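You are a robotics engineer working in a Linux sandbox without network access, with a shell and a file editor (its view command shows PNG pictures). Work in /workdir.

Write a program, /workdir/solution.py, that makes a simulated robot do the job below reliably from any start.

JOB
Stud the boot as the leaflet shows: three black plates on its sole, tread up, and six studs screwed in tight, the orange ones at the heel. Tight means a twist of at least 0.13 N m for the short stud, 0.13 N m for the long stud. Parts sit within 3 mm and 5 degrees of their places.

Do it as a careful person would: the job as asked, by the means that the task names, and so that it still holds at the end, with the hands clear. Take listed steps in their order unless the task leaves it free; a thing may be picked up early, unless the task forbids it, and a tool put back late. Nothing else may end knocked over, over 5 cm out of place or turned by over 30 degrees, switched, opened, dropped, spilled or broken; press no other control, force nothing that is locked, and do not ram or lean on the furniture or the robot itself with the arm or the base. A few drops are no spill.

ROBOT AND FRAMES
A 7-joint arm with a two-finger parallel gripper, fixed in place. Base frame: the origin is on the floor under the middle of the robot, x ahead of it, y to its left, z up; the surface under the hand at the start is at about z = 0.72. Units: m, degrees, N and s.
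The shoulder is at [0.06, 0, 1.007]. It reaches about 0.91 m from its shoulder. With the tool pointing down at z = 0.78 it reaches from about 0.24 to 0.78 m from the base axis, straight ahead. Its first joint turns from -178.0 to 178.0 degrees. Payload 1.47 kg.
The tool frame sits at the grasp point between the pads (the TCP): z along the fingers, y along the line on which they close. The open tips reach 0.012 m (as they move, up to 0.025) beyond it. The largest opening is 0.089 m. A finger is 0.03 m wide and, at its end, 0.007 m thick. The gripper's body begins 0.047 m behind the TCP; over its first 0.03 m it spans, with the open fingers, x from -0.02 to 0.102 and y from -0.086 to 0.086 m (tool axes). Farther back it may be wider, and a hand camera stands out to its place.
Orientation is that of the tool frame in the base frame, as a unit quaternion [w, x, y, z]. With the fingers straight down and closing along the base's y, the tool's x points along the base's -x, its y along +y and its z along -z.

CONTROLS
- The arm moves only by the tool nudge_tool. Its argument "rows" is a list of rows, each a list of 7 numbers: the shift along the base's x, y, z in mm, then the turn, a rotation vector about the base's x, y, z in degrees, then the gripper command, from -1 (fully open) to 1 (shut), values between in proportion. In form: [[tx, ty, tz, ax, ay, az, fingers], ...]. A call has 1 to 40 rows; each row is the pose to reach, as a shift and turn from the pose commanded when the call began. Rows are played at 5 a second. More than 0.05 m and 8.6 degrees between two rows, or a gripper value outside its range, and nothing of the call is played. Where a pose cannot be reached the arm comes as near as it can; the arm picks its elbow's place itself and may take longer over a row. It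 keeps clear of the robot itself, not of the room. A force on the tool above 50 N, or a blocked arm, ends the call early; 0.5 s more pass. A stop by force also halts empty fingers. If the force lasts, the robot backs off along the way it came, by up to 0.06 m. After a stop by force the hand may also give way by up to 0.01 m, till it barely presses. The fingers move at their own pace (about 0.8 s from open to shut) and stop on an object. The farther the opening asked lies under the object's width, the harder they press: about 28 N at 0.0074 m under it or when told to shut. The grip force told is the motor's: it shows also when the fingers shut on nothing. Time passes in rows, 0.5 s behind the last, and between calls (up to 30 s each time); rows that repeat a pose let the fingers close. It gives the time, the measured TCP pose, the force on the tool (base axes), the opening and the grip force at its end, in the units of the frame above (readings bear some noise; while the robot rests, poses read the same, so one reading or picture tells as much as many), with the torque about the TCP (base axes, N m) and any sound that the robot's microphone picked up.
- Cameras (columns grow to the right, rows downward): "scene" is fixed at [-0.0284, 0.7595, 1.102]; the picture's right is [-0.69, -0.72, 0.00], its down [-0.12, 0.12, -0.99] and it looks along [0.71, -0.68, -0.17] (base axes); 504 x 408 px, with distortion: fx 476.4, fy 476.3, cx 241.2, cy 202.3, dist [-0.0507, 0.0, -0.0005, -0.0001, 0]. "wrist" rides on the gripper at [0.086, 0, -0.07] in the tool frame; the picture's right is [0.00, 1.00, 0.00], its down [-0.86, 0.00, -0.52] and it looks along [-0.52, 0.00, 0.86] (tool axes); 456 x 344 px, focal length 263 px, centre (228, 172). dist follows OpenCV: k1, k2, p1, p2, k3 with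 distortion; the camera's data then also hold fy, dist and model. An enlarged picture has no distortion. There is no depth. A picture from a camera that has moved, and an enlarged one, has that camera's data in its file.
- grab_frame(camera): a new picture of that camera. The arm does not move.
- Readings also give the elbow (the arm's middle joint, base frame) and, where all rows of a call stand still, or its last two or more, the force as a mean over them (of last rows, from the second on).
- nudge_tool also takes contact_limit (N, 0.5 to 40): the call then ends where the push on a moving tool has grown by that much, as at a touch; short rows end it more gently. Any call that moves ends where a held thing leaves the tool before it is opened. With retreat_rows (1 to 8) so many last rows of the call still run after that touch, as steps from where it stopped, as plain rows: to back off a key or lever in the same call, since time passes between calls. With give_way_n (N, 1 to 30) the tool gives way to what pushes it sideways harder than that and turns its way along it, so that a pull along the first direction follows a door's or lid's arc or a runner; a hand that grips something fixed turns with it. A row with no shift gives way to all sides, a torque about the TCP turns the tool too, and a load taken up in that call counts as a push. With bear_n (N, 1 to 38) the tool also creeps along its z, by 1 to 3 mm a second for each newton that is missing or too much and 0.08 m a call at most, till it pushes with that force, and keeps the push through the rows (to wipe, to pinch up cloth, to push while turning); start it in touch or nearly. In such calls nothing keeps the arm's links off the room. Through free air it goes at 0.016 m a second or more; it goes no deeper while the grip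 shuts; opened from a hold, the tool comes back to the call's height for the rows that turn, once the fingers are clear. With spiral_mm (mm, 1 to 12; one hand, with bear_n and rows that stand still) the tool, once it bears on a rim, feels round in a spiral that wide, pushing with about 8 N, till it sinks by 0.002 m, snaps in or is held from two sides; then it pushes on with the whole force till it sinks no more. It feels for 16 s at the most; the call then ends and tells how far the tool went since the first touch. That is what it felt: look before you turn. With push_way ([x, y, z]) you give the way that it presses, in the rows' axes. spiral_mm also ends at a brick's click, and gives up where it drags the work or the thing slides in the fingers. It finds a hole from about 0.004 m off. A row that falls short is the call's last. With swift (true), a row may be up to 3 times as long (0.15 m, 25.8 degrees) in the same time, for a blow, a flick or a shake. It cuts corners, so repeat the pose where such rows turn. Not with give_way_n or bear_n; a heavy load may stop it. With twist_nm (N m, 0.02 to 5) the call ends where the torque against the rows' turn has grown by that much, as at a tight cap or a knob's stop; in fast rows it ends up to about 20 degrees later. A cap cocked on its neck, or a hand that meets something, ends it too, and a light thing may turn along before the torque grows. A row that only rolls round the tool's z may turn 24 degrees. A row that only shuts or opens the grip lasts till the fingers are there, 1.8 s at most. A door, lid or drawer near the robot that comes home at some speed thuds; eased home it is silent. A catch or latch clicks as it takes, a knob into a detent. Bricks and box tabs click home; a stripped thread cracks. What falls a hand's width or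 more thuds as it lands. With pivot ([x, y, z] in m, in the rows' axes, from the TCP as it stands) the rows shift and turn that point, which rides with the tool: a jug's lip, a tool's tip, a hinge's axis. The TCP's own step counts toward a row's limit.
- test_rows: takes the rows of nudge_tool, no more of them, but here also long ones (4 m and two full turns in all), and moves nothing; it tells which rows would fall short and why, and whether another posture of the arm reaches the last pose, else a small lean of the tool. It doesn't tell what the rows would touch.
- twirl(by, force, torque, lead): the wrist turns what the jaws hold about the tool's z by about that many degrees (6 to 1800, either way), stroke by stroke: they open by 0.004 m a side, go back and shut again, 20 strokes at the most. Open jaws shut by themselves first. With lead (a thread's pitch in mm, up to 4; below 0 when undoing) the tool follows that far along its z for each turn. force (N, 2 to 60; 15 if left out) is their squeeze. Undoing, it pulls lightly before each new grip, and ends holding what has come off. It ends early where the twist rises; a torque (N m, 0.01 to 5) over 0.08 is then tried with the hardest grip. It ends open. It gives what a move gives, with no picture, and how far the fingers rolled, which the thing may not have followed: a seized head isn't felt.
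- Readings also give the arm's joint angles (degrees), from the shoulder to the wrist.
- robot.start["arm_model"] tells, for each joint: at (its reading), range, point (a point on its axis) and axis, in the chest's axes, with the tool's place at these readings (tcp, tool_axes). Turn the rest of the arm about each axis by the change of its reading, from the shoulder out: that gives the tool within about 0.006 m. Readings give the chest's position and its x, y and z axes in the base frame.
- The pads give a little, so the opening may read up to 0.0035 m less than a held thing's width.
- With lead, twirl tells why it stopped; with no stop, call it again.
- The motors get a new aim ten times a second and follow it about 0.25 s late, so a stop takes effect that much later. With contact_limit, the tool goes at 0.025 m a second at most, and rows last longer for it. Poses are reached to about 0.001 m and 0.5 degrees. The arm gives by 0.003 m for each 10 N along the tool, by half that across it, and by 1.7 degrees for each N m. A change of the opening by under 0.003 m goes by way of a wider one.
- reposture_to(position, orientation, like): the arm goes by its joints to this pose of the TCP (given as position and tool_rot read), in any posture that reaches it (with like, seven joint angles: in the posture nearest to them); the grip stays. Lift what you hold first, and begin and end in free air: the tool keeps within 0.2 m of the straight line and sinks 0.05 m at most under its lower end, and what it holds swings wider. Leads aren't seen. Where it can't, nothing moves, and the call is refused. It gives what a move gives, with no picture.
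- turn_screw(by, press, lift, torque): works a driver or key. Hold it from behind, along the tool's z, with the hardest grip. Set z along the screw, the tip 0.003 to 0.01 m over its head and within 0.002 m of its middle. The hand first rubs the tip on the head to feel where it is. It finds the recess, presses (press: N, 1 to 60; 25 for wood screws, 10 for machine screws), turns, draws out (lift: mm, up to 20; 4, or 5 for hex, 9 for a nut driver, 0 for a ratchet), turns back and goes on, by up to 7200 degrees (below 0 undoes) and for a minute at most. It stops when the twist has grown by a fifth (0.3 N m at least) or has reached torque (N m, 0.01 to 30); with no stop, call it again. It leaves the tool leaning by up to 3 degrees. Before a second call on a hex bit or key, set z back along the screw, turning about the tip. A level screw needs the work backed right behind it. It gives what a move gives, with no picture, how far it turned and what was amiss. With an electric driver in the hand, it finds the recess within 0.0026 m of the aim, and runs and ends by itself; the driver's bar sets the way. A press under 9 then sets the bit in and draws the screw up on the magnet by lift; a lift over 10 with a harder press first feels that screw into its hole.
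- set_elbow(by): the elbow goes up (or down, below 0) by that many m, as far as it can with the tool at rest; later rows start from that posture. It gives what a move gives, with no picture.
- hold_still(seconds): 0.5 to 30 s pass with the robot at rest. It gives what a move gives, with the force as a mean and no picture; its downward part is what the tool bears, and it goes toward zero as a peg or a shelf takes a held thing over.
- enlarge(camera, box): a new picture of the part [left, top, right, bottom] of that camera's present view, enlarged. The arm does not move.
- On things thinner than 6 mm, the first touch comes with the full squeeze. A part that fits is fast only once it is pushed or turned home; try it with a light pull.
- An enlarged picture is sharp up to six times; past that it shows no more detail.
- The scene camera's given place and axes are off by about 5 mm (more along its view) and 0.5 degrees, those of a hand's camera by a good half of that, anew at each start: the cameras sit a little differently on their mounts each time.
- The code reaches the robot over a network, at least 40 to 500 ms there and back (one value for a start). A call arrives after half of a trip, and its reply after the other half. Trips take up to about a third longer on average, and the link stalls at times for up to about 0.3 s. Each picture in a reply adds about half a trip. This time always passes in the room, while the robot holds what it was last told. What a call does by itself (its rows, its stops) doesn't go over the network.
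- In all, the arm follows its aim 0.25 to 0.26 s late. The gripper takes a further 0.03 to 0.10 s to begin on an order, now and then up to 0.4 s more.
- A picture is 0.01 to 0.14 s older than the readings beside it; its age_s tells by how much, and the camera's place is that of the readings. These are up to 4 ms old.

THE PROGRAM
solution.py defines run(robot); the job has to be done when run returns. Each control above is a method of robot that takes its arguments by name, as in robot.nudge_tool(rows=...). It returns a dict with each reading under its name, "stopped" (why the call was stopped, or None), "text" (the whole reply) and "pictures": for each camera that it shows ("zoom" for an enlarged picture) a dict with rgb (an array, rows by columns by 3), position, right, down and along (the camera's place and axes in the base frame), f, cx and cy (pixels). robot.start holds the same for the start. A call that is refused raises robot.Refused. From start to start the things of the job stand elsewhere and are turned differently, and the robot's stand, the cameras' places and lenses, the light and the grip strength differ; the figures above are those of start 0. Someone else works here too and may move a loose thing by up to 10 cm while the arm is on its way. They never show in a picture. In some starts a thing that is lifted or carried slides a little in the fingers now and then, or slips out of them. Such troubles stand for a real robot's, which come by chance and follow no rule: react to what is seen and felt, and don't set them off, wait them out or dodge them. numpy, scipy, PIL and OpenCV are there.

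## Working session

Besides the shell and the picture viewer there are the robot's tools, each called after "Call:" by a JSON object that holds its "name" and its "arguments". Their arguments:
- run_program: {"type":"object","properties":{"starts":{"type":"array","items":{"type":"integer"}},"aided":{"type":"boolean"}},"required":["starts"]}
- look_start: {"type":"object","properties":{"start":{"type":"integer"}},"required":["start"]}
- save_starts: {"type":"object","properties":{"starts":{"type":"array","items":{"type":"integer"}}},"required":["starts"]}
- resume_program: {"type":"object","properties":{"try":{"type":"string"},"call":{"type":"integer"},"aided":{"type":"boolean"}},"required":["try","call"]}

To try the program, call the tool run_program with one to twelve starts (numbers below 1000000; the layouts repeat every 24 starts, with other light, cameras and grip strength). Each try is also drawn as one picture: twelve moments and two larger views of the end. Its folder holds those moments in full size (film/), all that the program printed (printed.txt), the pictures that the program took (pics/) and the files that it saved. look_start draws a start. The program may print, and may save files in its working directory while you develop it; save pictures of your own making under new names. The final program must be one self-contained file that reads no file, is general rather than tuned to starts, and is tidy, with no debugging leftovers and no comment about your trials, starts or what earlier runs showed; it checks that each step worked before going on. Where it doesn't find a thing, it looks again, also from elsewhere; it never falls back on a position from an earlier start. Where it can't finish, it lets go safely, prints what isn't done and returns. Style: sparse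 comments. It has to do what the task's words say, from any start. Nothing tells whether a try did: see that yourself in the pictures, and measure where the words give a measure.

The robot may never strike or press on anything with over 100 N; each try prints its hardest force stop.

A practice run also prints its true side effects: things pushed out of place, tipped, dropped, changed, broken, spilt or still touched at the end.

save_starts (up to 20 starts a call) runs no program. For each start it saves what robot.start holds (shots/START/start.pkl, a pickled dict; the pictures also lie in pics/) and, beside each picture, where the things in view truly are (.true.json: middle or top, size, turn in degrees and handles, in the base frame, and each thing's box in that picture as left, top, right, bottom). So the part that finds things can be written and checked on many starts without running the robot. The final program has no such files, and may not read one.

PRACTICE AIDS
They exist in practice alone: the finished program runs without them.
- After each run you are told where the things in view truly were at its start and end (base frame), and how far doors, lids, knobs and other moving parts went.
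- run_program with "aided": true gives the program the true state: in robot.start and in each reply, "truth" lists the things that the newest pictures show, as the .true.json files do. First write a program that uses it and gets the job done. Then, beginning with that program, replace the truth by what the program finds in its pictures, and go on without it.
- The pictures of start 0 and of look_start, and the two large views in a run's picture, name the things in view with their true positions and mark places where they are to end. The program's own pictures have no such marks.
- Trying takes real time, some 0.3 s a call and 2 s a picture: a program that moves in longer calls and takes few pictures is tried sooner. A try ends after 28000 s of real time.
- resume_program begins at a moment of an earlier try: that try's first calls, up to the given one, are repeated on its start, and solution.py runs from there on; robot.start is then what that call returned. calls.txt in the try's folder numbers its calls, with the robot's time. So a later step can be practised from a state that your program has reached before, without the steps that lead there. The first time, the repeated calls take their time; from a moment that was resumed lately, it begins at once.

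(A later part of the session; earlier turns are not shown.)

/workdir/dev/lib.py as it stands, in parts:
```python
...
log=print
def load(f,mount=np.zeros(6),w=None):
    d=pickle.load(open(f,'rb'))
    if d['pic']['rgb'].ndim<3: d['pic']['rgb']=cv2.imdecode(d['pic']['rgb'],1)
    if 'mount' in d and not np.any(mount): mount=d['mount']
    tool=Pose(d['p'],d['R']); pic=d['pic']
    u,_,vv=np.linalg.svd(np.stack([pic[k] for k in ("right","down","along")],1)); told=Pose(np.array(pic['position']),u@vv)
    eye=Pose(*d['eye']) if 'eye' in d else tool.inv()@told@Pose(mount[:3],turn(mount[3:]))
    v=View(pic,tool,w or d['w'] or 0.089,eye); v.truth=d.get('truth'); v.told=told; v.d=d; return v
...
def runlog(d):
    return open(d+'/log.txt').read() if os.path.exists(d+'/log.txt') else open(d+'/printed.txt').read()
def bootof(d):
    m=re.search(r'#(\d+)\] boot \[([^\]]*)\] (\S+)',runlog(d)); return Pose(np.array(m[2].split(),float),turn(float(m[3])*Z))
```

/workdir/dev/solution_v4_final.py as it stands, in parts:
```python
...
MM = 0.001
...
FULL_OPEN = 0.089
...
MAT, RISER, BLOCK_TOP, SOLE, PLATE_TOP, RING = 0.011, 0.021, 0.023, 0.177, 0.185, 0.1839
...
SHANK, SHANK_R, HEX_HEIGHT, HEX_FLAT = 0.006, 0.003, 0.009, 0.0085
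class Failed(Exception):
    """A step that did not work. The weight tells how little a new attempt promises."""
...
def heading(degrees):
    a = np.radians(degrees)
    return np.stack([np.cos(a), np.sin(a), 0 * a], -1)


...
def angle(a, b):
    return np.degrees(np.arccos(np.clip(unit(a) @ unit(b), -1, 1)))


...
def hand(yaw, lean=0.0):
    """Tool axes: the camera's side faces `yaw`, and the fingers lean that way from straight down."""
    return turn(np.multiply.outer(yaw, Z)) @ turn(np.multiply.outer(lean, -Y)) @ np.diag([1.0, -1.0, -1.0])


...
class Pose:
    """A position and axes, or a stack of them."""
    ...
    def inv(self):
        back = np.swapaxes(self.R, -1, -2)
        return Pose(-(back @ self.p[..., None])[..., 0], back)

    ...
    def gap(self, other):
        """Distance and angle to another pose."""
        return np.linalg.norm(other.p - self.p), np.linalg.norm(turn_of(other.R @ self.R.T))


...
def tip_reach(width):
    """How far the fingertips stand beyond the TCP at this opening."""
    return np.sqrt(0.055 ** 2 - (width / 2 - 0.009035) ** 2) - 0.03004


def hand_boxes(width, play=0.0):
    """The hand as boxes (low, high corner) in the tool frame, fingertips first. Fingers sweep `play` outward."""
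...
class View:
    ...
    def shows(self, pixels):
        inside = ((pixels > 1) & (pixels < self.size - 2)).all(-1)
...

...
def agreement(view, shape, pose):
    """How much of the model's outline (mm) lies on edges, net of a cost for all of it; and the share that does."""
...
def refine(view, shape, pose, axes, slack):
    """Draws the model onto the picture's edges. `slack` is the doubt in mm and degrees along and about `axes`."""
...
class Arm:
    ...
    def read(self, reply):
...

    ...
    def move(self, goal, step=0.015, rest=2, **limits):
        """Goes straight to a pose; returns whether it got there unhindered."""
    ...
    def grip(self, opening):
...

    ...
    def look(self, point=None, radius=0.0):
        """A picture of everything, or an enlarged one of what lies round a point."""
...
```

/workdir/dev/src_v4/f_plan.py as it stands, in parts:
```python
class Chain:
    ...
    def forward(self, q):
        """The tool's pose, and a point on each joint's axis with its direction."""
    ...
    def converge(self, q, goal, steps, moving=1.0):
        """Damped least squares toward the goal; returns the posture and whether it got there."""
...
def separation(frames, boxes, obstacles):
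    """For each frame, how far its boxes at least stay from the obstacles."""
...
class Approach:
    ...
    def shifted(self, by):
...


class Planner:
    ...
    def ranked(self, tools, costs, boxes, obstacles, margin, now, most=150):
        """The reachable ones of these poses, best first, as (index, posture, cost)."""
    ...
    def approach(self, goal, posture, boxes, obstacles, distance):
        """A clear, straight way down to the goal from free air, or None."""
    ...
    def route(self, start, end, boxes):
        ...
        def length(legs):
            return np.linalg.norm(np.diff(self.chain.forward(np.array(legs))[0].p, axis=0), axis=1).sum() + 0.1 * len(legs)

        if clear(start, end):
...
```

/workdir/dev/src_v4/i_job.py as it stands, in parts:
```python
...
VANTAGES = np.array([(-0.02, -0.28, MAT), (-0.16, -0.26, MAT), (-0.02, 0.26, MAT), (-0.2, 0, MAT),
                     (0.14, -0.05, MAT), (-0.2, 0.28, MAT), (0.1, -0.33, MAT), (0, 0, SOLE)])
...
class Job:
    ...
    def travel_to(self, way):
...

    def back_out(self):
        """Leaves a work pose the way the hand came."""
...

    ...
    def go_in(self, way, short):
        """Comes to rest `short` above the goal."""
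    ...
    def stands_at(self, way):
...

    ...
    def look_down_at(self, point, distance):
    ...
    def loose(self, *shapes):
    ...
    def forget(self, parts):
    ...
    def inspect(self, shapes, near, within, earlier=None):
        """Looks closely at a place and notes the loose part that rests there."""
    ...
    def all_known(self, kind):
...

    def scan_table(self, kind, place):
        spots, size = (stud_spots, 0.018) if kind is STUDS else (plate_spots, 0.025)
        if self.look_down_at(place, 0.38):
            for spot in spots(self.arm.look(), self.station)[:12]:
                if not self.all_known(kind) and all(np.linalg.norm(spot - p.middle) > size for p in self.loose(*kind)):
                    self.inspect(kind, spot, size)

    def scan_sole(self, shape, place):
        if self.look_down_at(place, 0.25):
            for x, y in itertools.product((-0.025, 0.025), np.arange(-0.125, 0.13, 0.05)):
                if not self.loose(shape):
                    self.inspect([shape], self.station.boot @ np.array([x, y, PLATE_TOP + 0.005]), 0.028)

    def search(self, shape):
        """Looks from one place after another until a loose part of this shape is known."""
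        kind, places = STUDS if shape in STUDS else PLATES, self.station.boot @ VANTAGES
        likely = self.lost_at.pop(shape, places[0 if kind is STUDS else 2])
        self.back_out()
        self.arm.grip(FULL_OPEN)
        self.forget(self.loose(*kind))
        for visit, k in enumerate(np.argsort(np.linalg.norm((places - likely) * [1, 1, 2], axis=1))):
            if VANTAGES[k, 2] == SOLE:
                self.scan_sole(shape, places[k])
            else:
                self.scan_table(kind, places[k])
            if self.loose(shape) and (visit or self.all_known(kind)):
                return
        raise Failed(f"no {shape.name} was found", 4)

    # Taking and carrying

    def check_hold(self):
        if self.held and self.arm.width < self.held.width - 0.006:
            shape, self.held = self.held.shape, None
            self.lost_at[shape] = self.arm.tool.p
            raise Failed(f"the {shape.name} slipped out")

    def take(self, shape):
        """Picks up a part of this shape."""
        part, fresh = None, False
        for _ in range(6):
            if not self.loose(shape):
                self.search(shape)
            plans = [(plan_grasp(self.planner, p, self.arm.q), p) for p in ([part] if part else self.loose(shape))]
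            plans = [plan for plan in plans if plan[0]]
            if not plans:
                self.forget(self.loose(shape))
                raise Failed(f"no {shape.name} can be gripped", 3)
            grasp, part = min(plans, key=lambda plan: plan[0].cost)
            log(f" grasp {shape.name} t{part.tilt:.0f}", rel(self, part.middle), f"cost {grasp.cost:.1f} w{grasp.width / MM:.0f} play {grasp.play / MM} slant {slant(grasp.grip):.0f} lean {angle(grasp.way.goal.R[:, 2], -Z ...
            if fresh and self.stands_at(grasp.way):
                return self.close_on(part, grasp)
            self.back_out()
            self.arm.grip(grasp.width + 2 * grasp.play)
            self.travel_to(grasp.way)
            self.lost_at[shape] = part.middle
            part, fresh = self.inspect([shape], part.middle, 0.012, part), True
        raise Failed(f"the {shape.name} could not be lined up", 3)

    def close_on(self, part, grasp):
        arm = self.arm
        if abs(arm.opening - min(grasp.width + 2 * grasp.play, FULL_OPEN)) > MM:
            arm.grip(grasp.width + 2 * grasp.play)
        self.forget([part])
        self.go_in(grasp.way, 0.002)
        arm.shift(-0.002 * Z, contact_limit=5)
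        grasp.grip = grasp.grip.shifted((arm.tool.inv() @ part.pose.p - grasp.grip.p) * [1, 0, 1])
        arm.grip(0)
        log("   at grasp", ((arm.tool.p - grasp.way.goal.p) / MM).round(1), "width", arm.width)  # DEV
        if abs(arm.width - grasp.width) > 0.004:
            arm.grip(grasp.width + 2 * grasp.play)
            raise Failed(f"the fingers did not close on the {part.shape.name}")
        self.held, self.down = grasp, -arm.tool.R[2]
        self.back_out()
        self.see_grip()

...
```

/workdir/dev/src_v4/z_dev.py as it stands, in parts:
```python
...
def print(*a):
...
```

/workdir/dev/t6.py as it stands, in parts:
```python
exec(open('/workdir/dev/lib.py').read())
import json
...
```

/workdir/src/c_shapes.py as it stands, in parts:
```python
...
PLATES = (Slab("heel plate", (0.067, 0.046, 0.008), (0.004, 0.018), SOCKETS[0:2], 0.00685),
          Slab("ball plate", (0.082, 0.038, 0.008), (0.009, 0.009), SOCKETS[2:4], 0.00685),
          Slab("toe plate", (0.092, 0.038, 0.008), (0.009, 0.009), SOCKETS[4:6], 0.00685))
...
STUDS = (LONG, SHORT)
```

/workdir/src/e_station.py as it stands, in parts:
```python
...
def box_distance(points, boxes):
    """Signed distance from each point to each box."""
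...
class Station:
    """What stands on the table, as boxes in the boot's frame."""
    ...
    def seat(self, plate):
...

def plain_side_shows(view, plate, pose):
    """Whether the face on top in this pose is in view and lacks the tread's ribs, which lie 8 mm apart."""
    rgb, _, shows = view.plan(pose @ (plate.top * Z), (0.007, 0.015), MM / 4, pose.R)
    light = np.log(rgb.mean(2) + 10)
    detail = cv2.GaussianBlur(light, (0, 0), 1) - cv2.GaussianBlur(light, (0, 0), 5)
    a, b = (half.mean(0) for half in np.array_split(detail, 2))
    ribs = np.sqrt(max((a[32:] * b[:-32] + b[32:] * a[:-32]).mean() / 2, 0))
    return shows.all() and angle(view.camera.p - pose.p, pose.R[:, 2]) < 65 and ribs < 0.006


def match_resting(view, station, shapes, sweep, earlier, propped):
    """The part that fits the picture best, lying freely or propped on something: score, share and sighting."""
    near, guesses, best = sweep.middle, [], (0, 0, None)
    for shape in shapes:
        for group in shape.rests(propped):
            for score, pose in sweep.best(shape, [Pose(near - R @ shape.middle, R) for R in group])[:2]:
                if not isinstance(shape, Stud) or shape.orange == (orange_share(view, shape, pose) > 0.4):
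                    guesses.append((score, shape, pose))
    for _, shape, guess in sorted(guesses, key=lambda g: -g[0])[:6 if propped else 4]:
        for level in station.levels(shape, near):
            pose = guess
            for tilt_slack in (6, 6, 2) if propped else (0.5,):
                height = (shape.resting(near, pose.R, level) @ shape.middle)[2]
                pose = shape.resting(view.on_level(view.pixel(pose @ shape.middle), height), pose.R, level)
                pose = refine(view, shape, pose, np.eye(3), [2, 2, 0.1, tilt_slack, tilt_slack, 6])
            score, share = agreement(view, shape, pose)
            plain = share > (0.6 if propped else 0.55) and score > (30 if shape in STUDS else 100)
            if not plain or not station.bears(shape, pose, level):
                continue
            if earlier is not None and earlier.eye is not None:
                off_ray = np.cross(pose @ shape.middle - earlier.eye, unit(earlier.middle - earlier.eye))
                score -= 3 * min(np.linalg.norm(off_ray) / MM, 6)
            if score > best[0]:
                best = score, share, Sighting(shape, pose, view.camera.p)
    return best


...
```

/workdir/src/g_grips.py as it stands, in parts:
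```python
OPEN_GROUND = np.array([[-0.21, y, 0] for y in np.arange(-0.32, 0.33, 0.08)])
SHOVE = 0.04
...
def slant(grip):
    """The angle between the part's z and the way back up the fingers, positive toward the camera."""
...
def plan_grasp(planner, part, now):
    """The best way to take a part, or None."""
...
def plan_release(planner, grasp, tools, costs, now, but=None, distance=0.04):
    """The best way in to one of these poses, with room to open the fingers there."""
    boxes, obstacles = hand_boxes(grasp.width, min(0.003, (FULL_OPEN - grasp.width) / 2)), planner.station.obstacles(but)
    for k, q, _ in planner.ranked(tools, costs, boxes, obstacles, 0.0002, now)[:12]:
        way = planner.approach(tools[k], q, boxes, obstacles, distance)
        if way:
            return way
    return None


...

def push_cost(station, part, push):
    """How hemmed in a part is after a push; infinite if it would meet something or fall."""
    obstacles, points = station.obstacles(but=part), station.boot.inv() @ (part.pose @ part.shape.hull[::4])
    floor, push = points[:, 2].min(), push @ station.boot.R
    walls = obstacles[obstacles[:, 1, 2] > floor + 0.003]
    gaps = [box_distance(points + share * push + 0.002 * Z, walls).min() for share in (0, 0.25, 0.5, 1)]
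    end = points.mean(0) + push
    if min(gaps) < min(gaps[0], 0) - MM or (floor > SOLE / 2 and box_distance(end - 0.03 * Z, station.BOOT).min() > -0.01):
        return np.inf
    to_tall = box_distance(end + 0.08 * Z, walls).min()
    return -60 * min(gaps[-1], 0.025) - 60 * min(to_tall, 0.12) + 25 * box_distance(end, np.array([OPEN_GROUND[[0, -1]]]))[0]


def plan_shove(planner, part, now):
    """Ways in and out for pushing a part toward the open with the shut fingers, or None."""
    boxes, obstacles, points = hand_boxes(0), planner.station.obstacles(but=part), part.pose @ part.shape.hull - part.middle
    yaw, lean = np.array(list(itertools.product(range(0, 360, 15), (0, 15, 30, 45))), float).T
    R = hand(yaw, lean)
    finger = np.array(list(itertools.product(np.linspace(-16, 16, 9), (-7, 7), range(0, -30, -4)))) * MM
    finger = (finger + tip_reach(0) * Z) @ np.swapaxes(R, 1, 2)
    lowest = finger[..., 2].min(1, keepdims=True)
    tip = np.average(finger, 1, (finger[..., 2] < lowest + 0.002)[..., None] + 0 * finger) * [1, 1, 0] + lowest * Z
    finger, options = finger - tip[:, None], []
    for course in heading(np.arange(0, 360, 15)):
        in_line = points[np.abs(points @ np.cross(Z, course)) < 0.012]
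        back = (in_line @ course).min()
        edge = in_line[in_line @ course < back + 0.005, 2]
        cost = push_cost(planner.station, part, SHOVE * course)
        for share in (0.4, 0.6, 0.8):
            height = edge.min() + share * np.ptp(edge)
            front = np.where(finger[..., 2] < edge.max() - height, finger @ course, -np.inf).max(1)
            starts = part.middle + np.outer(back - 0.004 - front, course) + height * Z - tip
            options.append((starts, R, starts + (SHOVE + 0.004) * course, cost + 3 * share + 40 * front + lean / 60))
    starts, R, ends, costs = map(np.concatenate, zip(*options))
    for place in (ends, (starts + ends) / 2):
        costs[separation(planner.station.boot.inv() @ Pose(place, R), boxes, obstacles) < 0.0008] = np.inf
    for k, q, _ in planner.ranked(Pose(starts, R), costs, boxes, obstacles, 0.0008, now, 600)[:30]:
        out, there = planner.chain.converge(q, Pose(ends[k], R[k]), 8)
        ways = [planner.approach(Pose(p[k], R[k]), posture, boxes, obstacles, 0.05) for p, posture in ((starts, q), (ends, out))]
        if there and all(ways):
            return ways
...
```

```bash
cd /workdir; cat -n src/i_job.py | sed -n 260,490p; cat src/z_dev.py dev/x6.py
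```

```text
   260	                    return action(way)
   261	                self.travel_to(way)
   262	                self.see_grip()
   263	        raise Failed(f"there is no place for the {held.shape.name}")
   264	
   265	    def let_go(self, play):
   266	        """Opens and backs out; returns the part's shape and where it was left."""
   267	        held, self.held = self.held, None
   268	        middle = self.lost_at[held.shape] = self.arm.tool @ (held.grip @ held.shape.middle)
   269	        self.arm.grip(held.width + 2 * play)
   270	        self.back_out()
   271	        return held.shape, middle
   272	
   273	    def lower_into(self, way, depth, push):
   274	        """Lowers the part by `depth` into its place, feeling round if it meets a rim; returns whether it went in."""
   275	        inside = way.goal.p[2] + max(0.35 * depth, 0.001)
   276	        self.go_in(way, depth + 0.0015)
   277	        self.arm.shift(-(depth + 0.002) * Z, step=0.0015, rest=1, contact_limit=push)
   278	        log("   lowered", ((self.arm.tool.p - way.goal.p) / MM).round(1), "of", round(depth / MM, 1))  # DEV
   279	        self.check_hold()
   280	        if self.arm.tool.p[2] > inside:
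   281	            self.arm.feel_round(push - 2)
   282	            log("   felt", ((self.arm.tool.p - way.goal.p) / MM).round(1))  # DEV
   283	            self.check_hold()
   284	        return self.arm.tool.p[2] < inside
   285	
   286	    # Putting down
   287	
   288	    def stand_in_hole(self, way):
   289	        foot = ((way.goal @ self.held.grip) @ self.held.shape.hull)[:, 2].min()
   290	        if not self.lower_into(way, self.station.holes()[0, 2] - foot, 7):
   291	            raise Failed("the stud does not enter the block")
   292	        shape, middle = self.let_go(0.0035)
   293	        self.inspect([shape], middle, 0.015)
   294	
   295	    def lay_down(self, way):
   296	        if self.come_near(way):
   297	            self.arm.move(way.goal.shifted(-MM * Z), step=0.0015, contact_limit=3)
   298	        self.check_hold()
   299	        shape, middle = self.let_go(0.005)
   300	        self.inspect([shape], middle, 0.02)
   301	
   302	    # The steps
   303	
   304	    def seated(self, plate):
   305	        seat = self.station.seat(plate)
   306	        view = self.arm.look(seat.p, 0.05)
   307	        pose = refine(view, plate, seat, np.eye(3), [1.5, 1.5, 1.5, 2, 2, 2])
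   308	        distance, degrees = pose.gap(seat)
   309	        log("  seated?", plate.name, ((pose.p - seat.p) / MM).round(1), turn_of(pose.R @ seat.R.T).round(1), np.round(agreement(view, plate, pose), 2))  # DEV
   310	        return agreement(view, plate, pose)[1] > 0.55 and distance < 0.0025 and degrees < 4
   311	
   312	    def note_fitted(self, step, shape, pose):
   313	        self.fitted[step] = Sighting(shape, pose)
   314	        self.station.parts.append(self.fitted[step])
   315	
   316	    def fit_plate(self, plate):
   317	        place = self.station.seat(plate)
   318	
   319	        def seat(way):
   320	            if not self.lower_into(way, RING - SOLE + MM - short_of_sole(self.held.grip, self.held.width), 10):
   321	                raise Failed(f"the {plate.name} does not go over its sockets")
   322	            self.let_go(0.003)
   323	            if not self.seated(plate):
   324	                self.inspect([plate], place @ plate.middle, 0.03)
   325	                raise Failed(f"the {plate.name} does not lie flat on the sole")
   326	            self.note_fitted(plate, plate, place)
   327	
   328	        if self.held and self.held.shape is not plate:
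   329	            self.carry()
   330	        if not self.held and plate in self.doubted and self.look_down_at(place.p, 0.2) and self.seated(plate):
   331	            return self.note_fitted(plate, plate, place)
   332	        if not self.held:
   333	            self.take(plate)
   334	        self.carry((plan_seat, seat, 3))
   335	
   336	    def stud_height(self, shape, socket):
   337	        """How far the stud in a socket stands proud of its plate, or None if none stands there."""
   338	        view = self.arm.look(socket + 0.008 * Z, 0.025)
   339	
   340	        def score(pose):
   341	            return agreement(view, shape, pose)[0]
   342	
   343	        starts = [Pose(socket + height * MM * Z, turn(roll * Z)) for height in range(8) for roll in range(0, 60, 10)]
   344	        pose = max((refine(view, shape, start, np.eye(3), [0.15, 0.15, 2, 0.5, 0.5, 8])
   345	                    for start in sorted(starts, key=score)[-4:]), key=score)
   346	        log("  stud", ((pose.p - socket) / MM).round(1), np.round(agreement(view, shape, pose), 2))  # DEV
   347	        return pose.p[2] - socket[2] if agreement(view, shape, pose)[1] > 0.5 else None
   348	
   349	    def centre_over(self, socket, height, back=0):
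   350	        # Fingertips that brush the plate's tread feel like a tight stud, so they are kept well above it.
   351	        point = socket + (height + 0.0043 + tip_reach(2 * HEX_FLAT)) * Z
   352	        self.arm.settle(Pose(point, hand(bearing(self.arm.tool.R[:, 0]) + back)), contact_limit=5)
   353	
   354	    def stroke(self):
   355	        """Turns a stud on slowly till the fingers start to ride over its corners; returns the twist that it bore."""
   356	        arm, twists = self.arm, []
   357	        arm.grip(0)
   358	        while len(twists) < 4 or (len(twists) < 24 and arm.width < 2 * HEX_FLAT + 0.0012):
   359	            arm.move(arm.aim.turned(-1.5 * Z), rest=1)
   360	            twists.append(arm.twist)
   361	        log("   stroke", np.round(twists, 2), arm.width, arm.reply["grip_force"], round(bearing(arm.tool.R[:, 0]), 1))  # DEV
   362	        arm.grip(2 * HEX_FLAT + 0.009)
   363	        return np.convolve(twists, np.full(4, 0.25), "valid").max()
   364	
   365	    def screw_in(self, shape, socket):
   366	        """Turns a stud that stands in its socket; returns the twist that it bears, or None if it won't go down."""
   367	        arm, heights, twist = self.arm, [SHANK - MM], 0.0
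   368	        while twist < 0.08 and (len(heights) < 4 or heights[-1] < min(heights[:-3]) - 0.0004):
   369	            rolled = arm.twirl(by=640, lead=PITCH, torque=SNUG)
   370	            if arm.width < 2 * HEX_FLAT:
   371	                raise Failed(f"the {shape.name} fell out of its socket")
   372	            resists, seen = "torque" in arm.stopped, self.stud_height(shape, socket)
   373	            heights.append(max(heights[-1] - rolled / 360 * PITCH * MM, 0) if seen is None else seen)
   374	            self.centre_over(socket, max(heights[-1], MM))
   375	            if resists and heights[-1] < DOWN:
   376	                twist = self.stroke()
   377	        if heights[-1] >= DOWN:
   378	            return None
   379	        for _ in range(2):
   380	            if twist < AMPLE:
   381	                self.centre_over(socket, 0, back=9)
   382	                twist = max(twist, self.stroke())
   383	        log("  twists", np.round([twist], 3), stud_yaw(self.arm, socket))  # DEV
   384	        return twist
   385	
   386	    def check_plate(self, plate):
   387	        """A plate that no stud holds yet may have been disturbed."""
   388	        if plate not in self.doubted and not self.seated(plate):
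   389	            self.doubted.add(plate)
   390	            self.forget([self.fitted.pop(plate)])
   391	            raise Failed(f"the {plate.name} seems to have left its place")
   392	
   393	    def socket_drift(self, ring):
   394	        """How far a socket has moved. Slight drift is left out, so that the grip doesn't walk the boot away."""
   395	        seen = find_ring(self.arm.look(ring, 0.03), ring, 0.006)
   396	        log("   ring", seen is not None and ((seen - ring) / MM).round(2))  # DEV
   397	        return 0 * Z if seen is None else unit(seen - ring) * max(np.linalg.norm(seen - ring) - 0.0005, 0)
   398	
   399	    def fit_stud(self, index):
   400	        arm, shape = self.arm, LONG if index < 2 else SHORT
   401	        ring = self.station.boot @ SOCKETS[index]
   402	
   403	        def screw(way):
   404	            if index % 2 == 0:
   405	                self.check_plate(PLATES[index // 2])
   406	            drift = self.socket_drift(ring)
   407	            way, socket = way.shifted(drift), ring + drift + (PLATE_TOP - RING) * Z
   408	            self.go_in(way, 0.0035)
   409	            arm.move(arm.aim.shifted((way.goal.p[2] - arm.tool.p[2] - 0.0025) * Z), 0.001, 1, contact_limit=3)
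   410	            log("   touch", ((arm.tool.p - way.goal.p) / MM).round(1), stud_yaw(arm, socket))  # DEV
   411	            self.check_hold()
   412	            held, self.held, self.lost_at[shape] = self.held, None, socket
   413	            self.twists[index] = self.screw_in(shape, socket)
   414	            if self.twists[index] is None:
   415	                arm.twirl(by=-1800, lead=-PITCH)
   416	                arm.grip(0)
   417	                held.grip = Pose((tip_reach(held.width) + 0.004) * Z, held.grip.R)
   418	                self.held, held.setbacks = held, 2
   419	                raise Failed(f"the {shape.name} did not screw in", 2)
   420	            self.note_fitted(index, shape, Pose(socket, np.eye(3)))
   421	            del self.lost_at[shape]
   422	
   423	        if not self.held:
   424	            self.take(shape)
   425	        self.carry((functools.partial(plan_socket, ring=ring), screw, 3))
   426	
   427	    def attempt(self, action, *arguments):
   428	        """Tries something once; returns how much patience that took."""
   429	        try:
   430	            self.back_out()
   431	            action(*arguments)
   432	        except (Failed, self.refused) as trouble:
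   433	            print("Trouble:", trouble)
   434	            if self.held:
   435	                self.held.setbacks += 1
   436	            return 1 + getattr(trouble, "weight", 1)
   437	        return 1
   438	
   439	    def work(self):
   440	        """Works at the first step that isn't done, for as long as there is patience left for it."""
   441	        for _ in range(3):
   442	            if not self.calibrated:
   443	                self.attempt(self.find_station)
   444	        patience = dict.fromkeys(STEPS, 24 if self.calibrated else 0)
   445	        while len(self.fitted) < len(STEPS):
   446	            step = next(step for step in STEPS if step not in self.fitted)
   447	            if patience[step] <= 0:
   448	                return
   449	            patience[step] -= self.attempt(self.fit_plate if step in PLATES else self.fit_stud, step)
   450	
   451	    def finish(self):
   452	        """Leaves the hand empty and clear of the work."""
   453	        if self.held:
   454	            self.held.setbacks = 4
   455	            self.attempt(self.carry)
   456	        if self.held:
   457	            self.arm.shift(-0.4 * Z, contact_limit=4)
   458	            self.let_go(0.005)
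   459	            self.arm.shift(0.08 * Z)
   460	        if self.station:
   461	            self.attempt(self.look_down_at, self.station.boot @ (SOLE * Z), 0.3)
   462	
   463	    def report(self):
   464	        for step in STEPS:
   465	            name = step.name if step in PLATES else f"stud {step % 2 + 1} of the {PLATES[step // 2].name}"
   466	            if step not in self.fitted:
   467	                print(f"Not done: {name}.")
   468	            elif step in PLATES:
   469	                print(f"Done: {name}.")
   470	            else:
   471	                verdict = "Done" if self.twists[step] >= TIGHT else "Not tight"
   472	                print(f"{verdict}: {name}, {self.twists[step]:.2f} N m.")
   473	
   474	
   475	def run(robot):
   476	    job = Job(robot)
   477	    for phase in (job.work, job.finish):
   478	        try:
   479	            phase()
   480	        except Exception as error:
   481	            print("Stopped by an error:", repr(error))
   482	            trace()  # DEV
   483	    job.report()
import pickle as _pk, time as _tm
_T0 = _tm.time(); _N = [0]; _ARM = [None]
np.set_printoptions(precision=4, suppress=True, linewidth=200, legacy="1.25")
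def log(*a):
    with open("log.txt", "a") as f: _print(f"[{_ARM[0].reply['time_s'] if _ARM[0] else 0:6.0f} #{_N[0]}]", *a, file=f)
_print = print
def print(*a):
    log(*a); _print(*a, flush=True)
def rel(job, p): return ((job.station.boot.inv() @ p) / MM).round(1)
def dump(view, picture, arm):
    _ARM[0] = arm; _N[0] += 1
    pic = dict(picture); pic["rgb"] = cv2.imencode(".png", picture["rgb"])[1]
    _pk.dump(dict(pic=pic, p=arm.tool.p, R=arm.tool.R, w=arm.width, eye=(arm.eye.p, arm.eye.R), truth=arm.reply.get("truth")), open(f"v{_N[0]:03d}.pkl", "wb"))
def note(arm, reply):
    arm.reply = reply; _ARM[0] = arm
    if arm.stopped: log("   stopped:", arm.stopped[:70].replace("the force on the tool changed by as much as was ask", "TOUCH"), reply.get("ft_force"))
    odd = [l for l in reply["text"].splitlines() if l.split(":")[0] not in _KNOWN and not l.startswith("stopped")]
    if odd: log("   sound/odd:", odd)
    if reply["time_s"] > _CAP[0]: raise SystemExit("dev time cap")
_CAP = [5000]
_KNOWN = {"joints allow a turn about the tool's z of", "time_s", "position", "tool_rot", "ft_force", "mean force", "moment", "gripper_width", "grip_force", "joint angles", "elbow", "chest position", "chest axes", "stopped", "fingers rolled", "strokes", ""}
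def trace():
    import traceback; log(traceback.format_exc())
def stud_yaw(arm, socket):
    if "truth" not in arm.reply: return None
    arm.robot.grab_frame(camera="wrist"); r = arm.robot.hold_still(seconds=0.5)
    return [(t["name"], t["yaw"], ((np.array(t["centre"]) - socket) / MM).round(1)) for t in r["truth"] if "centre" in t and np.linalg.norm(np.array(t["centre"])[:2] - socket[:2]) < 0.005 and "stud" in t["name"]] + [(t["name"], t["yaw"]) for t in r["truth"] if "board" in t["name"]]
import os as _os
_rng = np.random.default_rng(int.from_bytes(_os.urandom(4), "little"))
_CAP[0] = 5200
_Job = Job
class Job(_Job):
    armed = False
    def truth(self, shape):
        self.arm.robot.grab_frame(camera="scene"); self.arm.robot.grab_frame(camera="wrist")
        r = self.arm.robot.hold_still(seconds=0.5)
        return [(rel(self, np.array(t["centre"])).round().astype(int).tolist(), t.get("tilt"), t.get("yaw")) for t in r.get("truth", []) if t["name"] == shape.name and "centre" in t]
    def travel(self, posture, pose):
        if self.held and self.armed:
            self.armed = False; arm = self.arm; self.back_out()
            stops = self.planner.route(arm.q, posture, self.boxes())
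            if stops:
                legs = np.array([arm.q, *stops]); P = self.chain.forward(legs)[0].p
                s = np.r_[0, np.cumsum(np.linalg.norm(np.diff(P, axis=0), axis=1) + 0.01)]; u = _rng.uniform() ** 1.5; at = u * s[-1]
                k = int(np.searchsorted(s, at)); f = (at - s[k - 1]) / (s[k] - s[k - 1])
                for q in legs[1:k]: self.swing_to(q)
                self.swing_to(legs[k - 1] + f * (legs[k] - legs[k - 1]))
                shape = self.held.shape; before = self.truth(shape)
                arm.grip(self.held.width + 0.008); arm.robot.hold_still(seconds=2); arm.grip(0)
                after = self.truth(shape)
                log("DROP", shape.name, round(u, 2), "from", rel(self, arm.tool.p).round(), "to", [a for a in after if not any(np.abs(np.subtract(a[0], b[0])).max() < 3 for b in before)])
                self.check_hold()
        return _Job.travel(self, posture, pose)
    def check_plate(self, plate): pass
    def screw_in(self, shape, socket):
        self.arm.twirl(by=500, lead=PITCH, torque=SNUG); return 1.0
    def work(self):
        self.attempt(self.find_station)
        for step in STEPS:
            self.armed, patience, t0 = True, 14, self.arm.reply["time_s"]
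            while step not in self.fitted and patience > 0:
                patience -= self.attempt(self.fit_plate if step in PLATES else self.fit_stud, step)
            log("RESULT", getattr(step, "name", step), step in self.fitted, 14 - patience, round(self.arm.reply["time_s"] - t0))
            if step not in self.fitted and self.held: self.held.setbacks = 4; self.attempt(self.carry)
```

```bash
cd /workdir; cp -r src dev/src_v5a; python3 - <<'EOF'
import re
p='src/g_grips.py'; s=open(p).read()
i=s.index('def push_cost'); s=s[:i]+'''def push_cost(station, part, push):
    """How hemmed in a part is after a push; infinite if it would meet something or fall."""
    obstacles, points = station.obstacles(but=part), station.boot.inv() @ (part.pose @ part.shape.hull[::4])
    floor, push = points[:, 2].min(), push @ station.boot.R
    walls, end = obstacles[obstacles[:, 1, 2] > floor + 0.003], points.mean(0) + push
    gaps = [box_distance(points + share * push + 0.002 * Z, walls).min() for share in (0, 0.25, 0.5, 1)]
    falls = floor > SOLE / 2 and box_distance(end - 0.03 * Z, station.BOOT).min() > -0.01
    if falls or min(gaps) < min(gaps[0], 0) - MM:
        return np.inf
    room = min(gaps[-1], 0.025) + min(box_distance(end + 0.08 * Z, walls).min(), 0.12)
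    return 25 * box_distance(end, np.array([OPEN_GROUND[[0, -1]]]))[0] - 60 * room


def pushers():
    """Ways to hold the shut fingers: their axes, their lean, their lowest spot, and points on them from there."""
    yaw, lean = np.array(list(itertools.product(range(0, 360, 15), (0, 15, 30, 45))), float).T
    points = np.array(list(itertools.product(range(-16, 17, 4), (-7, 7), range(0, -30, -4)))) * MM
    R = hand(yaw, lean)
    points = (points + tip_reach(0) * Z) @ np.swapaxes(R, 1, 2)
    low = points[..., 2:].min(1)
    touching = points[..., 2:] < low[:, None] + 0.002
    tips = (points * touching).sum(1) / touching.sum(1) * [1, 1, 0] + low * Z
    return R, lean, tips, points - tips[:, None]


def plan_shove(planner, part, now):
    """Ways in and out for pushing a part toward the open with the shut fingers, or None."""
    station, boxes, options = planner.station, hand_boxes(0), []
    obstacles, points = station.obstacles(but=part), part.pose @ part.shape.hull - part.middle
    R, lean, tips, fingers = pushers()
    for course in heading(np.arange(0, 360, 15)):
        in_line = points[np.abs(points @ np.cross(Z, course)) < 0.012]
        back, cost = (in_line @ course).min(), push_cost(station, part, SHOVE * course)
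        edge = in_line[in_line @ course < back + 0.005, 2]
        for share in (0.4, 0.6, 0.8):
            height = edge.min() + share * np.ptp(edge)
            front = np.where(fingers[..., 2] < edge.max() - height + MM / 10, fingers @ course, -np.inf).max(1)
            starts = part.middle + np.outer(back - 0.004 - front, course) + height * Z - tips
            options.append((starts, starts + (SHOVE + 0.004) * course, R, cost + 3 * share + 40 * front + lean / 60))
    starts, ends, R, costs = map(np.concatenate, zip(*options))
    for place in (ends, (starts + ends) / 2):
        costs[separation(station.boot.inv() @ Pose(place, R), boxes, obstacles) < 0.0008] = np.inf
    starts, ends = Pose(starts, R), Pose(ends, R)
    for k, first, _ in planner.ranked(starts, costs, boxes, obstacles, 0.0008, now, 600)[:30]:
        last, there = planner.chain.converge(first, ends[k], 8)
        ways = [planner.approach(goal, q, boxes, obstacles, 0.05) for goal, q in ((starts[k], first), (ends[k], last))]
        if there and all(ways):
            return ways
    return None
'''
s=s.replace('''    boxes, obstacles = hand_boxes(grasp.width, min(0.003, (FULL_OPEN - grasp.width) / 2)), planner.station.obstacles(but)
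''','''    boxes = hand_boxes(grasp.width, min(0.003, (FULL_OPEN - grasp.width) / 2))
    obstacles = planner.station.obstacles(but)
''')
open(p,'w').write(s)

p='src/f_plan.py'; s=open(p).read()
s=s.replace('''            return np.linalg.norm(np.diff(self.chain.forward(np.array(legs))[0].p, axis=0), axis=1).sum() + 0.1 * len(legs)
''','''            steps = np.diff(self.chain.forward(np.array(legs))[0].p, axis=0)
            return np.linalg.norm(steps, axis=1).sum() + 0.1 * len(legs)
''')
open(p,'w').write(s)

p='src/i_job.py'; s=open(p).read()
a=s.index('    def scan_table'); b=s.index('    # Taking and carrying')
s=s[:a]+'''    def scan_table(self, kind, place):
        spots, size = (stud_spots, 0.018) if kind is STUDS else (plate_spots, 0.025)
        if self.look_down_at(place, 0.38):
            for spot in spots(self.arm.look(), self.station)[:12]:
                if not self.all_known(kind) and all(np.linalg.norm(spot - p.middle) > size for p in self.loose(*kind)):
                    self.inspect([shape for shape in kind if shape not in self.fitted], spot, size)

    def scan_sole(self, kind, shape):
        if self.look_down_at(self.station.boot @ (SOLE * Z), 0.25):
            for x, y in itertools.product((-0.025, 0.025), np.arange(-0.125, 0.13, 0.05)):
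                if not (self.all_known(kind) and self.loose(shape)):
                    self.inspect([shape], self.station.boot @ np.array([x, y, PLATE_TOP + 0.005]), 0.028)

    def search(self, shape):
        """Looks for the loose parts of a kind: where they belong, where one was lost, then everywhere else."""
        kind, home = (STUDS, 0) if shape in STUDS else (PLATES, 2)
        places = self.station.boot @ VANTAGES
        distances = np.linalg.norm((places - self.lost_at.pop(shape, places[home])) * [1, 1, 2], axis=1)
        distances[home] = 0
        self.back_out()
        self.arm.grip(FULL_OPEN)
        self.forget(self.loose(*kind))
        for visit, k in enumerate(np.argsort(distances)):
            if VANTAGES[k, 2] == SOLE:
                self.scan_sole(kind, shape)
            else:
                self.scan_table(kind, places[k])
            if self.loose(shape) and (visit > 1 or self.all_known(kind)):
                return
        raise Failed(f"no {shape.name} was found", 4)

'''+s[b:]
a=s.index('    def check_hold'); b=s.index('    def close_on')
s=s[:a]+'''    def lose(self, shape):
        """A part has got away and may have upset others, so a search is due."""
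        self.held, self.lost_at[shape] = None, self.arm.tool.p
        self.forget(self.loose(shape))

    def check_hold(self):
        held = self.held
        if held and self.arm.width < held.width - 0.006:
            self.lose(held.shape)
            raise Failed(f"the {held.shape.name} slipped out")

    def best_grasp(self, parts):
        plans = [(plan_grasp(self.planner, part, self.arm.q), part) for part in parts]
        return min((plan for plan in plans if plan[0]), key=lambda plan: plan[0].cost, default=None)

    def take(self, shape):
        """Picks up a part of this shape, after a fresh look from right above it."""
        seen = None
        for looks in range(8):
            if not self.loose(shape):
                self.search(shape)
            plan = seen and self.best_grasp([seen]) or self.best_grasp(self.loose(shape))
            if not plan:
                seen = self.shove(shape)
                continue
            grasp, part = plan
            log(f" grasp {shape.name} t{part.tilt:.0f}", rel(self, part.middle), f"cost {grasp.cost:.1f} w{grasp.width / MM:.0f} play {grasp.play / MM} slant {slant(grasp.grip):.0f} lean {angle(grasp.way.goal.R[:, 2], -Z):.0f} z {(grasp.grip.p[2] - tip_reach(grasp.width)) / MM:.1f}", grasp.way.posture.round())  # DEV
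            if part is seen and self.stands_at(grasp.way):
                return self.close_on(part, grasp)
            self.back_out()
            self.arm.grip(grasp.width + 2 * grasp.play)
            self.travel_to(grasp.way)
            self.lost_at[shape] = part.middle
            seen = self.inspect([shape], part.middle, 0.012, part)
            if looks > 2 and seen and np.linalg.norm(seen.middle - part.middle) < 0.003:
                self.forget([seen])
                return self.close_on(part, grasp)
        raise Failed(f"the {shape.name} could not be lined up", 3)

    def shove(self, shape):
        """Pushes a part that can't be gripped toward the open; returns how it lies then, if that shows."""
        arm, parts = self.arm, self.loose(shape)
        for part in parts:
            ways = plan_shove(self.planner, part, arm.q)
            if ways:
                break
        else:
            self.forget(parts)
            raise Failed(f"no {shape.name} can be gripped", 3)
        way, out = ways
        log(f" shove {shape.name} t{part.tilt:.0f}", rel(self, part.middle), rel(self, way.goal.p), rel(self, out.goal.p), round(angle(way.goal.R[:, 2], -Z)), way.posture.round())  # DEV
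        self.back_out()
        arm.grip(0)
        self.travel_to(way)
        self.forget([part])
        self.lost_at[shape] = part.middle
        self.go_in(way, 0)
        arm.move(out.goal, step=0.004, contact_limit=6)
        self.planner.failed.append(way.goal)
        self.way, middle = out.shifted(arm.tool.p - out.goal.p), part.middle + arm.tool.p - way.goal.p
        self.back_out()
        arm.grip(FULL_OPEN)
        return self.inspect([shape], middle, 0.03) if self.look_down_at(middle, 0.25) else None

'''+s[b:]
s=s.replace('''            arm.grip(grasp.width + 2 * grasp.play)
            raise Failed(f"the fingers did not close''','''            arm.grip(grasp.width + 2 * grasp.play)
            self.planner.failed.append(grasp.way.goal)
            raise Failed(f"the fingers did not close''')
s=s.replace('''        return agreement(view, plate, pose)[1] > 0.55 and distance < 0.0025 and degrees < 4
''','''        fits = agreement(view, plate, pose)[1] > 0.55 and distance < 0.0025 and degrees < 4
        return fits and not plain_side_shows(view, plate, pose)
''')
s=s.replace('''            if arm.width < 2 * HEX_FLAT:
                raise Failed''','''            if arm.width < 2 * HEX_FLAT:
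                self.lose(shape)
                raise Failed''')
open(p,'w').write(s)
EOF
cat dev/lib.py dev/cover.py; ls runs | tail -40 | tr '\n' ' '
```

```text
import glob,pickle,time,sys,os
for f in sorted(glob.glob('/workdir/src/[a-y]_*.py')): exec(compile(open(f).read(),f,'exec'))
np.set_printoptions(precision=4, suppress=True, linewidth=200,legacy='1.25')
log=print
def load(f,mount=np.zeros(6),w=None):
    d=pickle.load(open(f,'rb'))
    if d['pic']['rgb'].ndim<3: d['pic']['rgb']=cv2.imdecode(d['pic']['rgb'],1)
    if 'mount' in d and not np.any(mount): mount=d['mount']
    tool=Pose(d['p'],d['R']); pic=d['pic']
    u,_,vv=np.linalg.svd(np.stack([pic[k] for k in ("right","down","along")],1)); told=Pose(np.array(pic['position']),u@vv)
    eye=Pose(*d['eye']) if 'eye' in d else tool.inv()@told@Pose(mount[:3],turn(mount[3:]))
    v=View(pic,tool,w or d['w'] or 0.089,eye); v.truth=d.get('truth'); v.told=told; v.d=d; return v
def show(ims,n=4,f='/workdir/pics/a.png'):
    ims=[np.clip(i,0,255).astype(np.uint8) for i in ims]; ims=[np.dstack([i]*3) if i.ndim==2 else i for i in ims]
    h=max(i.shape[0] for i in ims); w=max(i.shape[1] for i in ims)
    ims=[cv2.copyMakeBorder(i,0,h-i.shape[0],0,w-i.shape[1],0) for i in ims]
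    while len(ims)%n: ims.append(ims[0]*0)
    cv2.imwrite(f,np.vstack([np.hstack(ims[i:i+n]) for i in range(0,len(ims),n)])[...,::-1])
def draw(v,shape,pose,col=(0,255,0),im=None,k=2):
    if im is None: im=cv2.resize(v.rgb.astype(np.uint8),None,fx=k,fy=k,interpolation=cv2.INTER_CUBIC)
    _,px,_,_=shape.outline(v,pose); sh=v.shows(px)
    for p,s in zip(px,sh): cv2.circle(im,tuple(np.round((p+0.5)*k-0.5).astype(int).tolist()),1,col if s else (255,0,0),-1)
    return im
def crop(v,im,P,r=0.02,k=2,size=300):
    c=(v.pixel(P)+0.5)*k; h=r*v.scale(P)*k
    M=np.array([[size/2/h,0,size/2-c[0]*size/2/h],[0,size/2/h,size/2-c[1]*size/2/h]])
    return cv2.warpAffine(im,M,(size,size))
def label(im,t):
    for i,l in enumerate(t.split('\n')): cv2.putText(im,l,(3,14+14*i),0,0.45,(200,0,200),1)
    return im
import re
def runlog(d):
    return open(d+'/log.txt').read() if os.path.exists(d+'/log.txt') else open(d+'/printed.txt').read()
def bootof(d):
    m=re.search(r'#(\d+)\] boot \[([^\]]*)\] (\S+)',runlog(d)); return Pose(np.array(m[2].split(),float),turn(float(m[3])*Z))
# python cover.py plate|stud N seed
__name__='x'; exec(open('/workdir/dev/t6.py').read())
__name__='__main__'; from multiprocessing import Pool
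kind,N,seed=sys.argv[1],int(sys.argv[2]),int(sys.argv[3])
def settle(st,sh,xy,yaw,others):
    boxes=np.concatenate([st.floors(),others.reshape(-1,2,3)]); best=(9,None)
    pts=np.array([[x,y,0] for x in np.linspace(-1,1,15)*sh.half[0] for y in np.linspace(-1,1,9)*sh.half[1]]); pts=pts[sh.solid(pts*0.97+[0,0,0.004])]
    for rx in range(-32,33,2):
        Rs=turn(yaw*Z)@turn(np.array([[rx,ry,0] for ry in range(-32,33,2)]))
        P=np.einsum('kij,nj->kni',Rs,pts)+np.append(xy,0)
        inside=((P[...,None,:2]>boxes[:,0,:2])&(P[...,None,:2]<boxes[:,1,:2])).all(-1)
        z=((inside*boxes[:,1,2]).max(-1)-P[...,2]).max(1); c=z+0.004*Rs[:,2,2]+1e-5*np.hypot(rx,np.arange(-32,33,2)); k=c.argmin()
        if c[k]<best[0]: best=c[k],Pose(np.append(xy,z[k]),Rs[k])
    return best[1]
def sample(i):
    rng=np.random.default_rng([seed,i]); st,ch=layout(int(rng.integers(24))); now=np.array([0,-10,0,100,0,80,0.])
    plates=[p for sh in PLATES for p in st.parts if p.shape is sh]; studs=[p for p in st.parts if p.shape in STUDS]
    if kind=='plate':
        k=int(rng.integers(len(plates))); sh=plates[k].shape; st.parts=plates[k+1:]+studs
    else:
        k=int(rng.integers(len(studs))); sh=studs[k].shape; st.parts=studs[k+1:]
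    others=np.array([st.box_of(p.shape,p.pose) for p in st.parts])
    while True:
        if kind=='plate':
            xy=rng.uniform([-0.15,0.0],[0.14,0.3]); pose=settle(st,sh,xy,rng.uniform(0,360),others)
            if box_distance(pose@sh.hull,np.array([((-0.03,-0.08,0.03),(0.03,0.11,0.2))])).min()<0: continue
        else:
            xy=rng.uniform([-0.22,-0.34],[0.18,0.15]); tilt=rng.choice(sh.tilts,p=np.array([1 if t==sh.lying else 0.1 for t in sh.tilts])/(1+0.1*(len(sh.tilts)-1)))
            R=turn(rng.uniform(0,360)*Z)@turn(tilt*Y); f=st.floors(); lv=(((xy>f[:,0,:2])&(xy<f[:,1,:2])).all(1)*f[:,1,2]).max()
            pose=sh.resting(xy,R,lv)
            if box_distance(pose@sh.hull,np.concatenate([f,others.reshape(-1,2,3),[((-0.03,-0.08,0.025),(0.03,0.11,0.2))]])).min()<-1e-4: continue
        break
    part=Sighting(sh,st.boot@pose); st.parts.append(part); pl=Planner(ch,st); t0=time.time()
    g=plan_grasp(pl,part,now); ok=g and pl.route(now,g.way.posture,hand_boxes(g.width,g.play))
    if not g and 'plan_shove' in globals(): ok=-1 if plan_shove(pl,part,now) else 0
    return dict(i=i,boot=st.boot.p,xy=xy,z=pose.p[2],tilt=part.tilt,name=sh.name,cost=g and g.cost,route=ok,t=time.time()-t0,hull=(pose@sh.hull)[:,:2])
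if len(sys.argv)>4:
    print({k:v for k,v in sample(int(sys.argv[4])).items() if k!='hull'}); sys.exit()
with Pool(2) as p: out=p.map(sample,range(N),1)
S=2000; im=np.full((1500,900,3),255,np.uint8); px=lambda q:(np.asarray(q)[...,:2]*[S,-S]+[480,680]).astype(np.int32)
st=Station(Pose(np.array([0.605,0,0.72]),np.eye(3)))
for b in np.concatenate([st.floors()[1:],st.BOOT]): cv2.rectangle(im,tuple(px(b[0]).tolist()),tuple(px(b[1]).tolist()),(0,0,0),1)
for o in out:
    col=((200,0,200) if o['route']==-1 else (255,0,0)) if o['cost'] is None else (0,0,255) if not o['route'] else (0,170,0) if o['cost']<(8 if kind=='plate' else 12) else (200,170,0)
    cv2.circle(im,tuple(px(o['xy']).tolist()),6,col,-1)
    if o['cost'] is None: cv2.polylines(im,[cv2.convexHull(px(o['hull']))],True,col,1); cv2.putText(im,f"{o['i']}",tuple((px(o['xy'])+6).tolist()),0,0.4,(0,0,0),1)
im=im[:760] if kind=='plate' else im[340:1420]
cv2.imwrite(f'/workdir/pics/cover_{kind}.png',im[...,::-1])
print(kind,'no plan',sum(o['cost'] is None for o in out),'shove',sum(o['route']==-1 for o in out),'no route',sum(o['cost'] is not None and not o['route'] for o in out),'of',N,'max t',max(o['t'] for o in out))
018_start56 018_start57 018_start58 018_start59 019_start60 019_start61 019_start62 019_start63 019_start64 019_start65 019_start66 019_start67 019_start68 019_start69 019_start70 019_start71 020_start72 020_start73 020_start74 020_start75 020_start76 020_start77 020_start78 020_start79 020_start80 020_start81 020_start82 020_start83 021_start24 021_start25 021_start27 021_start29 021_start30 021_start32 021_start33 021_start35 021_start37 021_start39 021_start42 021_start47 
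```

```bash
cd /workdir; cat > dev/t11.py <<'EOF'
exec(open('/workdir/dev/lib.py').read())
import inspect as _i
src=open('/workdir/src/e_station.py').read(); a=src.index('def plain_side_shows'); b=src.index('def match_resting')
exec(src[a:b].replace('def plain_side_shows','def ribs_of').replace('return shows.all() and','return shows.all(), angle(view.camera.p - pose.p, pose.R[:, 2]), ribs #'))
out=[]
for d in sorted(glob.glob('/workdir/runs/01[5-9]_start*')+glob.glob('/workdir/runs/021_start*')):
    try: t=runlog(d); boot=bootof(d)
    except Exception as e: continue
    st=Station(boot)
    for m in re.finditer(r'#(\d+)\]\s+seated\? (\w+ plate)',t):
        f=f'{d}/v{int(m[1]):03d}.pkl'
        if not os.path.exists(f): continue
        v=load(f); pl=[p for p in PLATES if p.name==m[2]][0]; seat=st.seat(pl)
        pose=refine(v,pl,seat,np.eye(3),[1.5,1.5,1.5,2,2,2]); dist,deg=pose.gap(seat)
        fits=agreement(v,pl,pose)[1]>0.55 and dist<0.0025 and deg<4
        s,a,r=ribs_of(v,pl,pose); out.append((r,s,round(a),fits,m[2],f[14:]))
print(len(out),'views; whole',sum(o[1] for o in out))
for o in sorted(o for o in out if o[1] and o[3])[:16]: print(o)
print(np.percentile([o[0] for o in out if o[1] and o[3]],[5,25,50,75]))
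EOF
OMP_NUM_THREADS=1 python3 dev/t11.py; cat dev/t6.py
```

```text
200 views; whole 200
(0.0, True, 33, True, 'heel plate', '021_start24/v041.pkl')
(0.0, True, 33, True, 'toe plate', '021_start37/v088.pkl')
(0.03218325, True, 40, True, 'ball plate', '017_start36/v019.pkl')
(0.032777615, True, 33, True, 'toe plate', '015_start36/v027.pkl')
(0.032950662, True, 28, True, 'toe plate', '021_start29/v157.pkl')
(0.032955185, True, 36, True, 'ball plate', '021_start29/v146.pkl')
(0.033737533, True, 33, True, 'heel plate', '015_start36/v019.pkl')
(0.034461886, True, 33, True, 'toe plate', '015_start41/v027.pkl')
(0.035019446, True, 32, True, 'toe plate', '018_start51/v027.pkl')
(0.035362855, True, 33, True, 'heel plate', '018_start59/v023.pkl')
(0.035797343, True, 45, True, 'heel plate', '021_start37/v037.pkl')
(0.036087543, True, 24, True, 'ball plate', '015_start36/v023.pkl')
(0.036201842, True, 32, True, 'toe plate', '015_start46/v031.pkl')
(0.03634391, True, 33, True, 'toe plate', '019_start71/v027.pkl')
(0.036534593, True, 32, True, 'toe plate', '018_start59/v031.pkl')
(0.036560822, True, 35, True, 'toe plate', '021_start39/v081.pkl')
[0.0358 0.0417 0.0464 0.0554]
exec(open('/workdir/dev/lib.py').read())
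import json
def layout(s):
    T={}
    for f in glob.glob(f'/workdir/shots/{s}/pics/*.true.json'):
        d=json.load(open(f)); d=d if isinstance(d,list) else d.get('things',d)
        for t in d: T[(t['name'],tuple(np.round(t['centre'],3)))]=t
    T=list(T.values()); B=np.round((np.array([t for t in T if t['name']=='heel plate'][0]['centre'])-[0.005,0.245,0])/0.005)*0.005; B[2]=0.72
    st=Station(Pose(B,np.eye(3)))
    for t in T:
        c=np.array(t['centre'])
        if t['name'].endswith('plate'):
            sh=[p for p in PLATES if p.name==t['name']][0]; st.parts.append(Sighting(sh,sh.resting(c,turn((t['yaw']+90)*Z),0.741)))
        elif t['name'].endswith('stud'):
            sh=LONG if t['name'][0]=='l' else SHORT; tilt=min(sh.tilts,key=lambda a:abs(a-t['tilt']))
            R=turn((t['yaw']+90*(0<tilt<180))*Z)@turn(tilt*Y)
            lv=min((0.72,0.731,0.737),key=lambda l:abs((sh.resting(c,R,l)@sh.middle)[2]-c[2]))
            st.parts.append(Sighting(sh,sh.resting(c,R,lv)))
    return st,Chain(pickle.load(open(f'/workdir/shots/{s}/start.pkl','rb')))
if __name__=='__main__':
  for s in map(int,sys.argv[1:]):
    st,ch=layout(s); pl=Planner(ch,st); now=np.array([0,-10,0,100,0,80,0.]); print('start',s,st.boot.p)
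    for part in list(st.parts):
        t0=time.time(); g=plan_grasp(pl,part,now); t1=time.time()
        head=f'  {part.shape.name:10s} t{part.tilt:3.0f} {((part.middle-st.boot.p)*1000).round().astype(int)}'
        if g is None: print(head,'NO PLAN'); continue
        lean=angle(g.way.goal.R[:,2],-Z); keep=st.parts; st.parts=[p for p in keep if p is not part]
        r0=None
        if isinstance(part.shape,Slab): kind='seat'; w=plan_seat(pl,g,g.way.posture)
        elif ready_to_screw(g.grip): kind='socket'; w=plan_socket(pl,g,g.way.posture,st.boot@SOCKETS[5])
        else:
            kind='hole'; w=plan_hole(pl,g,g.way.posture)
            if w is None: kind='ground' if np.isinf(into_hole(g.grip,g.width)[2]) else 'GROUND!'; w=plan_ground(pl,g,g.way.posture)
        r=w and pl.route(g.way.posture,w.posture,g.boxes()); st.parts=keep
        r0=pl.route(now,g.way.posture,hand_boxes(g.width,g.play))
        print(head,f'c{g.cost:4.1f} w{g.width*1000:.0f} play{g.play*1000:.0f} lean{lean:3.0f} slant{slant(g.grip):4.0f}',g.way.posture.round().astype(int),r0 and len(r0),kind,w and (round(angle(w.goal.R[:,2],-Z)),w.posture.round().astype(int)),r and len(r),f'{t1-t0:.1f}s {time.time()-t1:.1f}s')
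```

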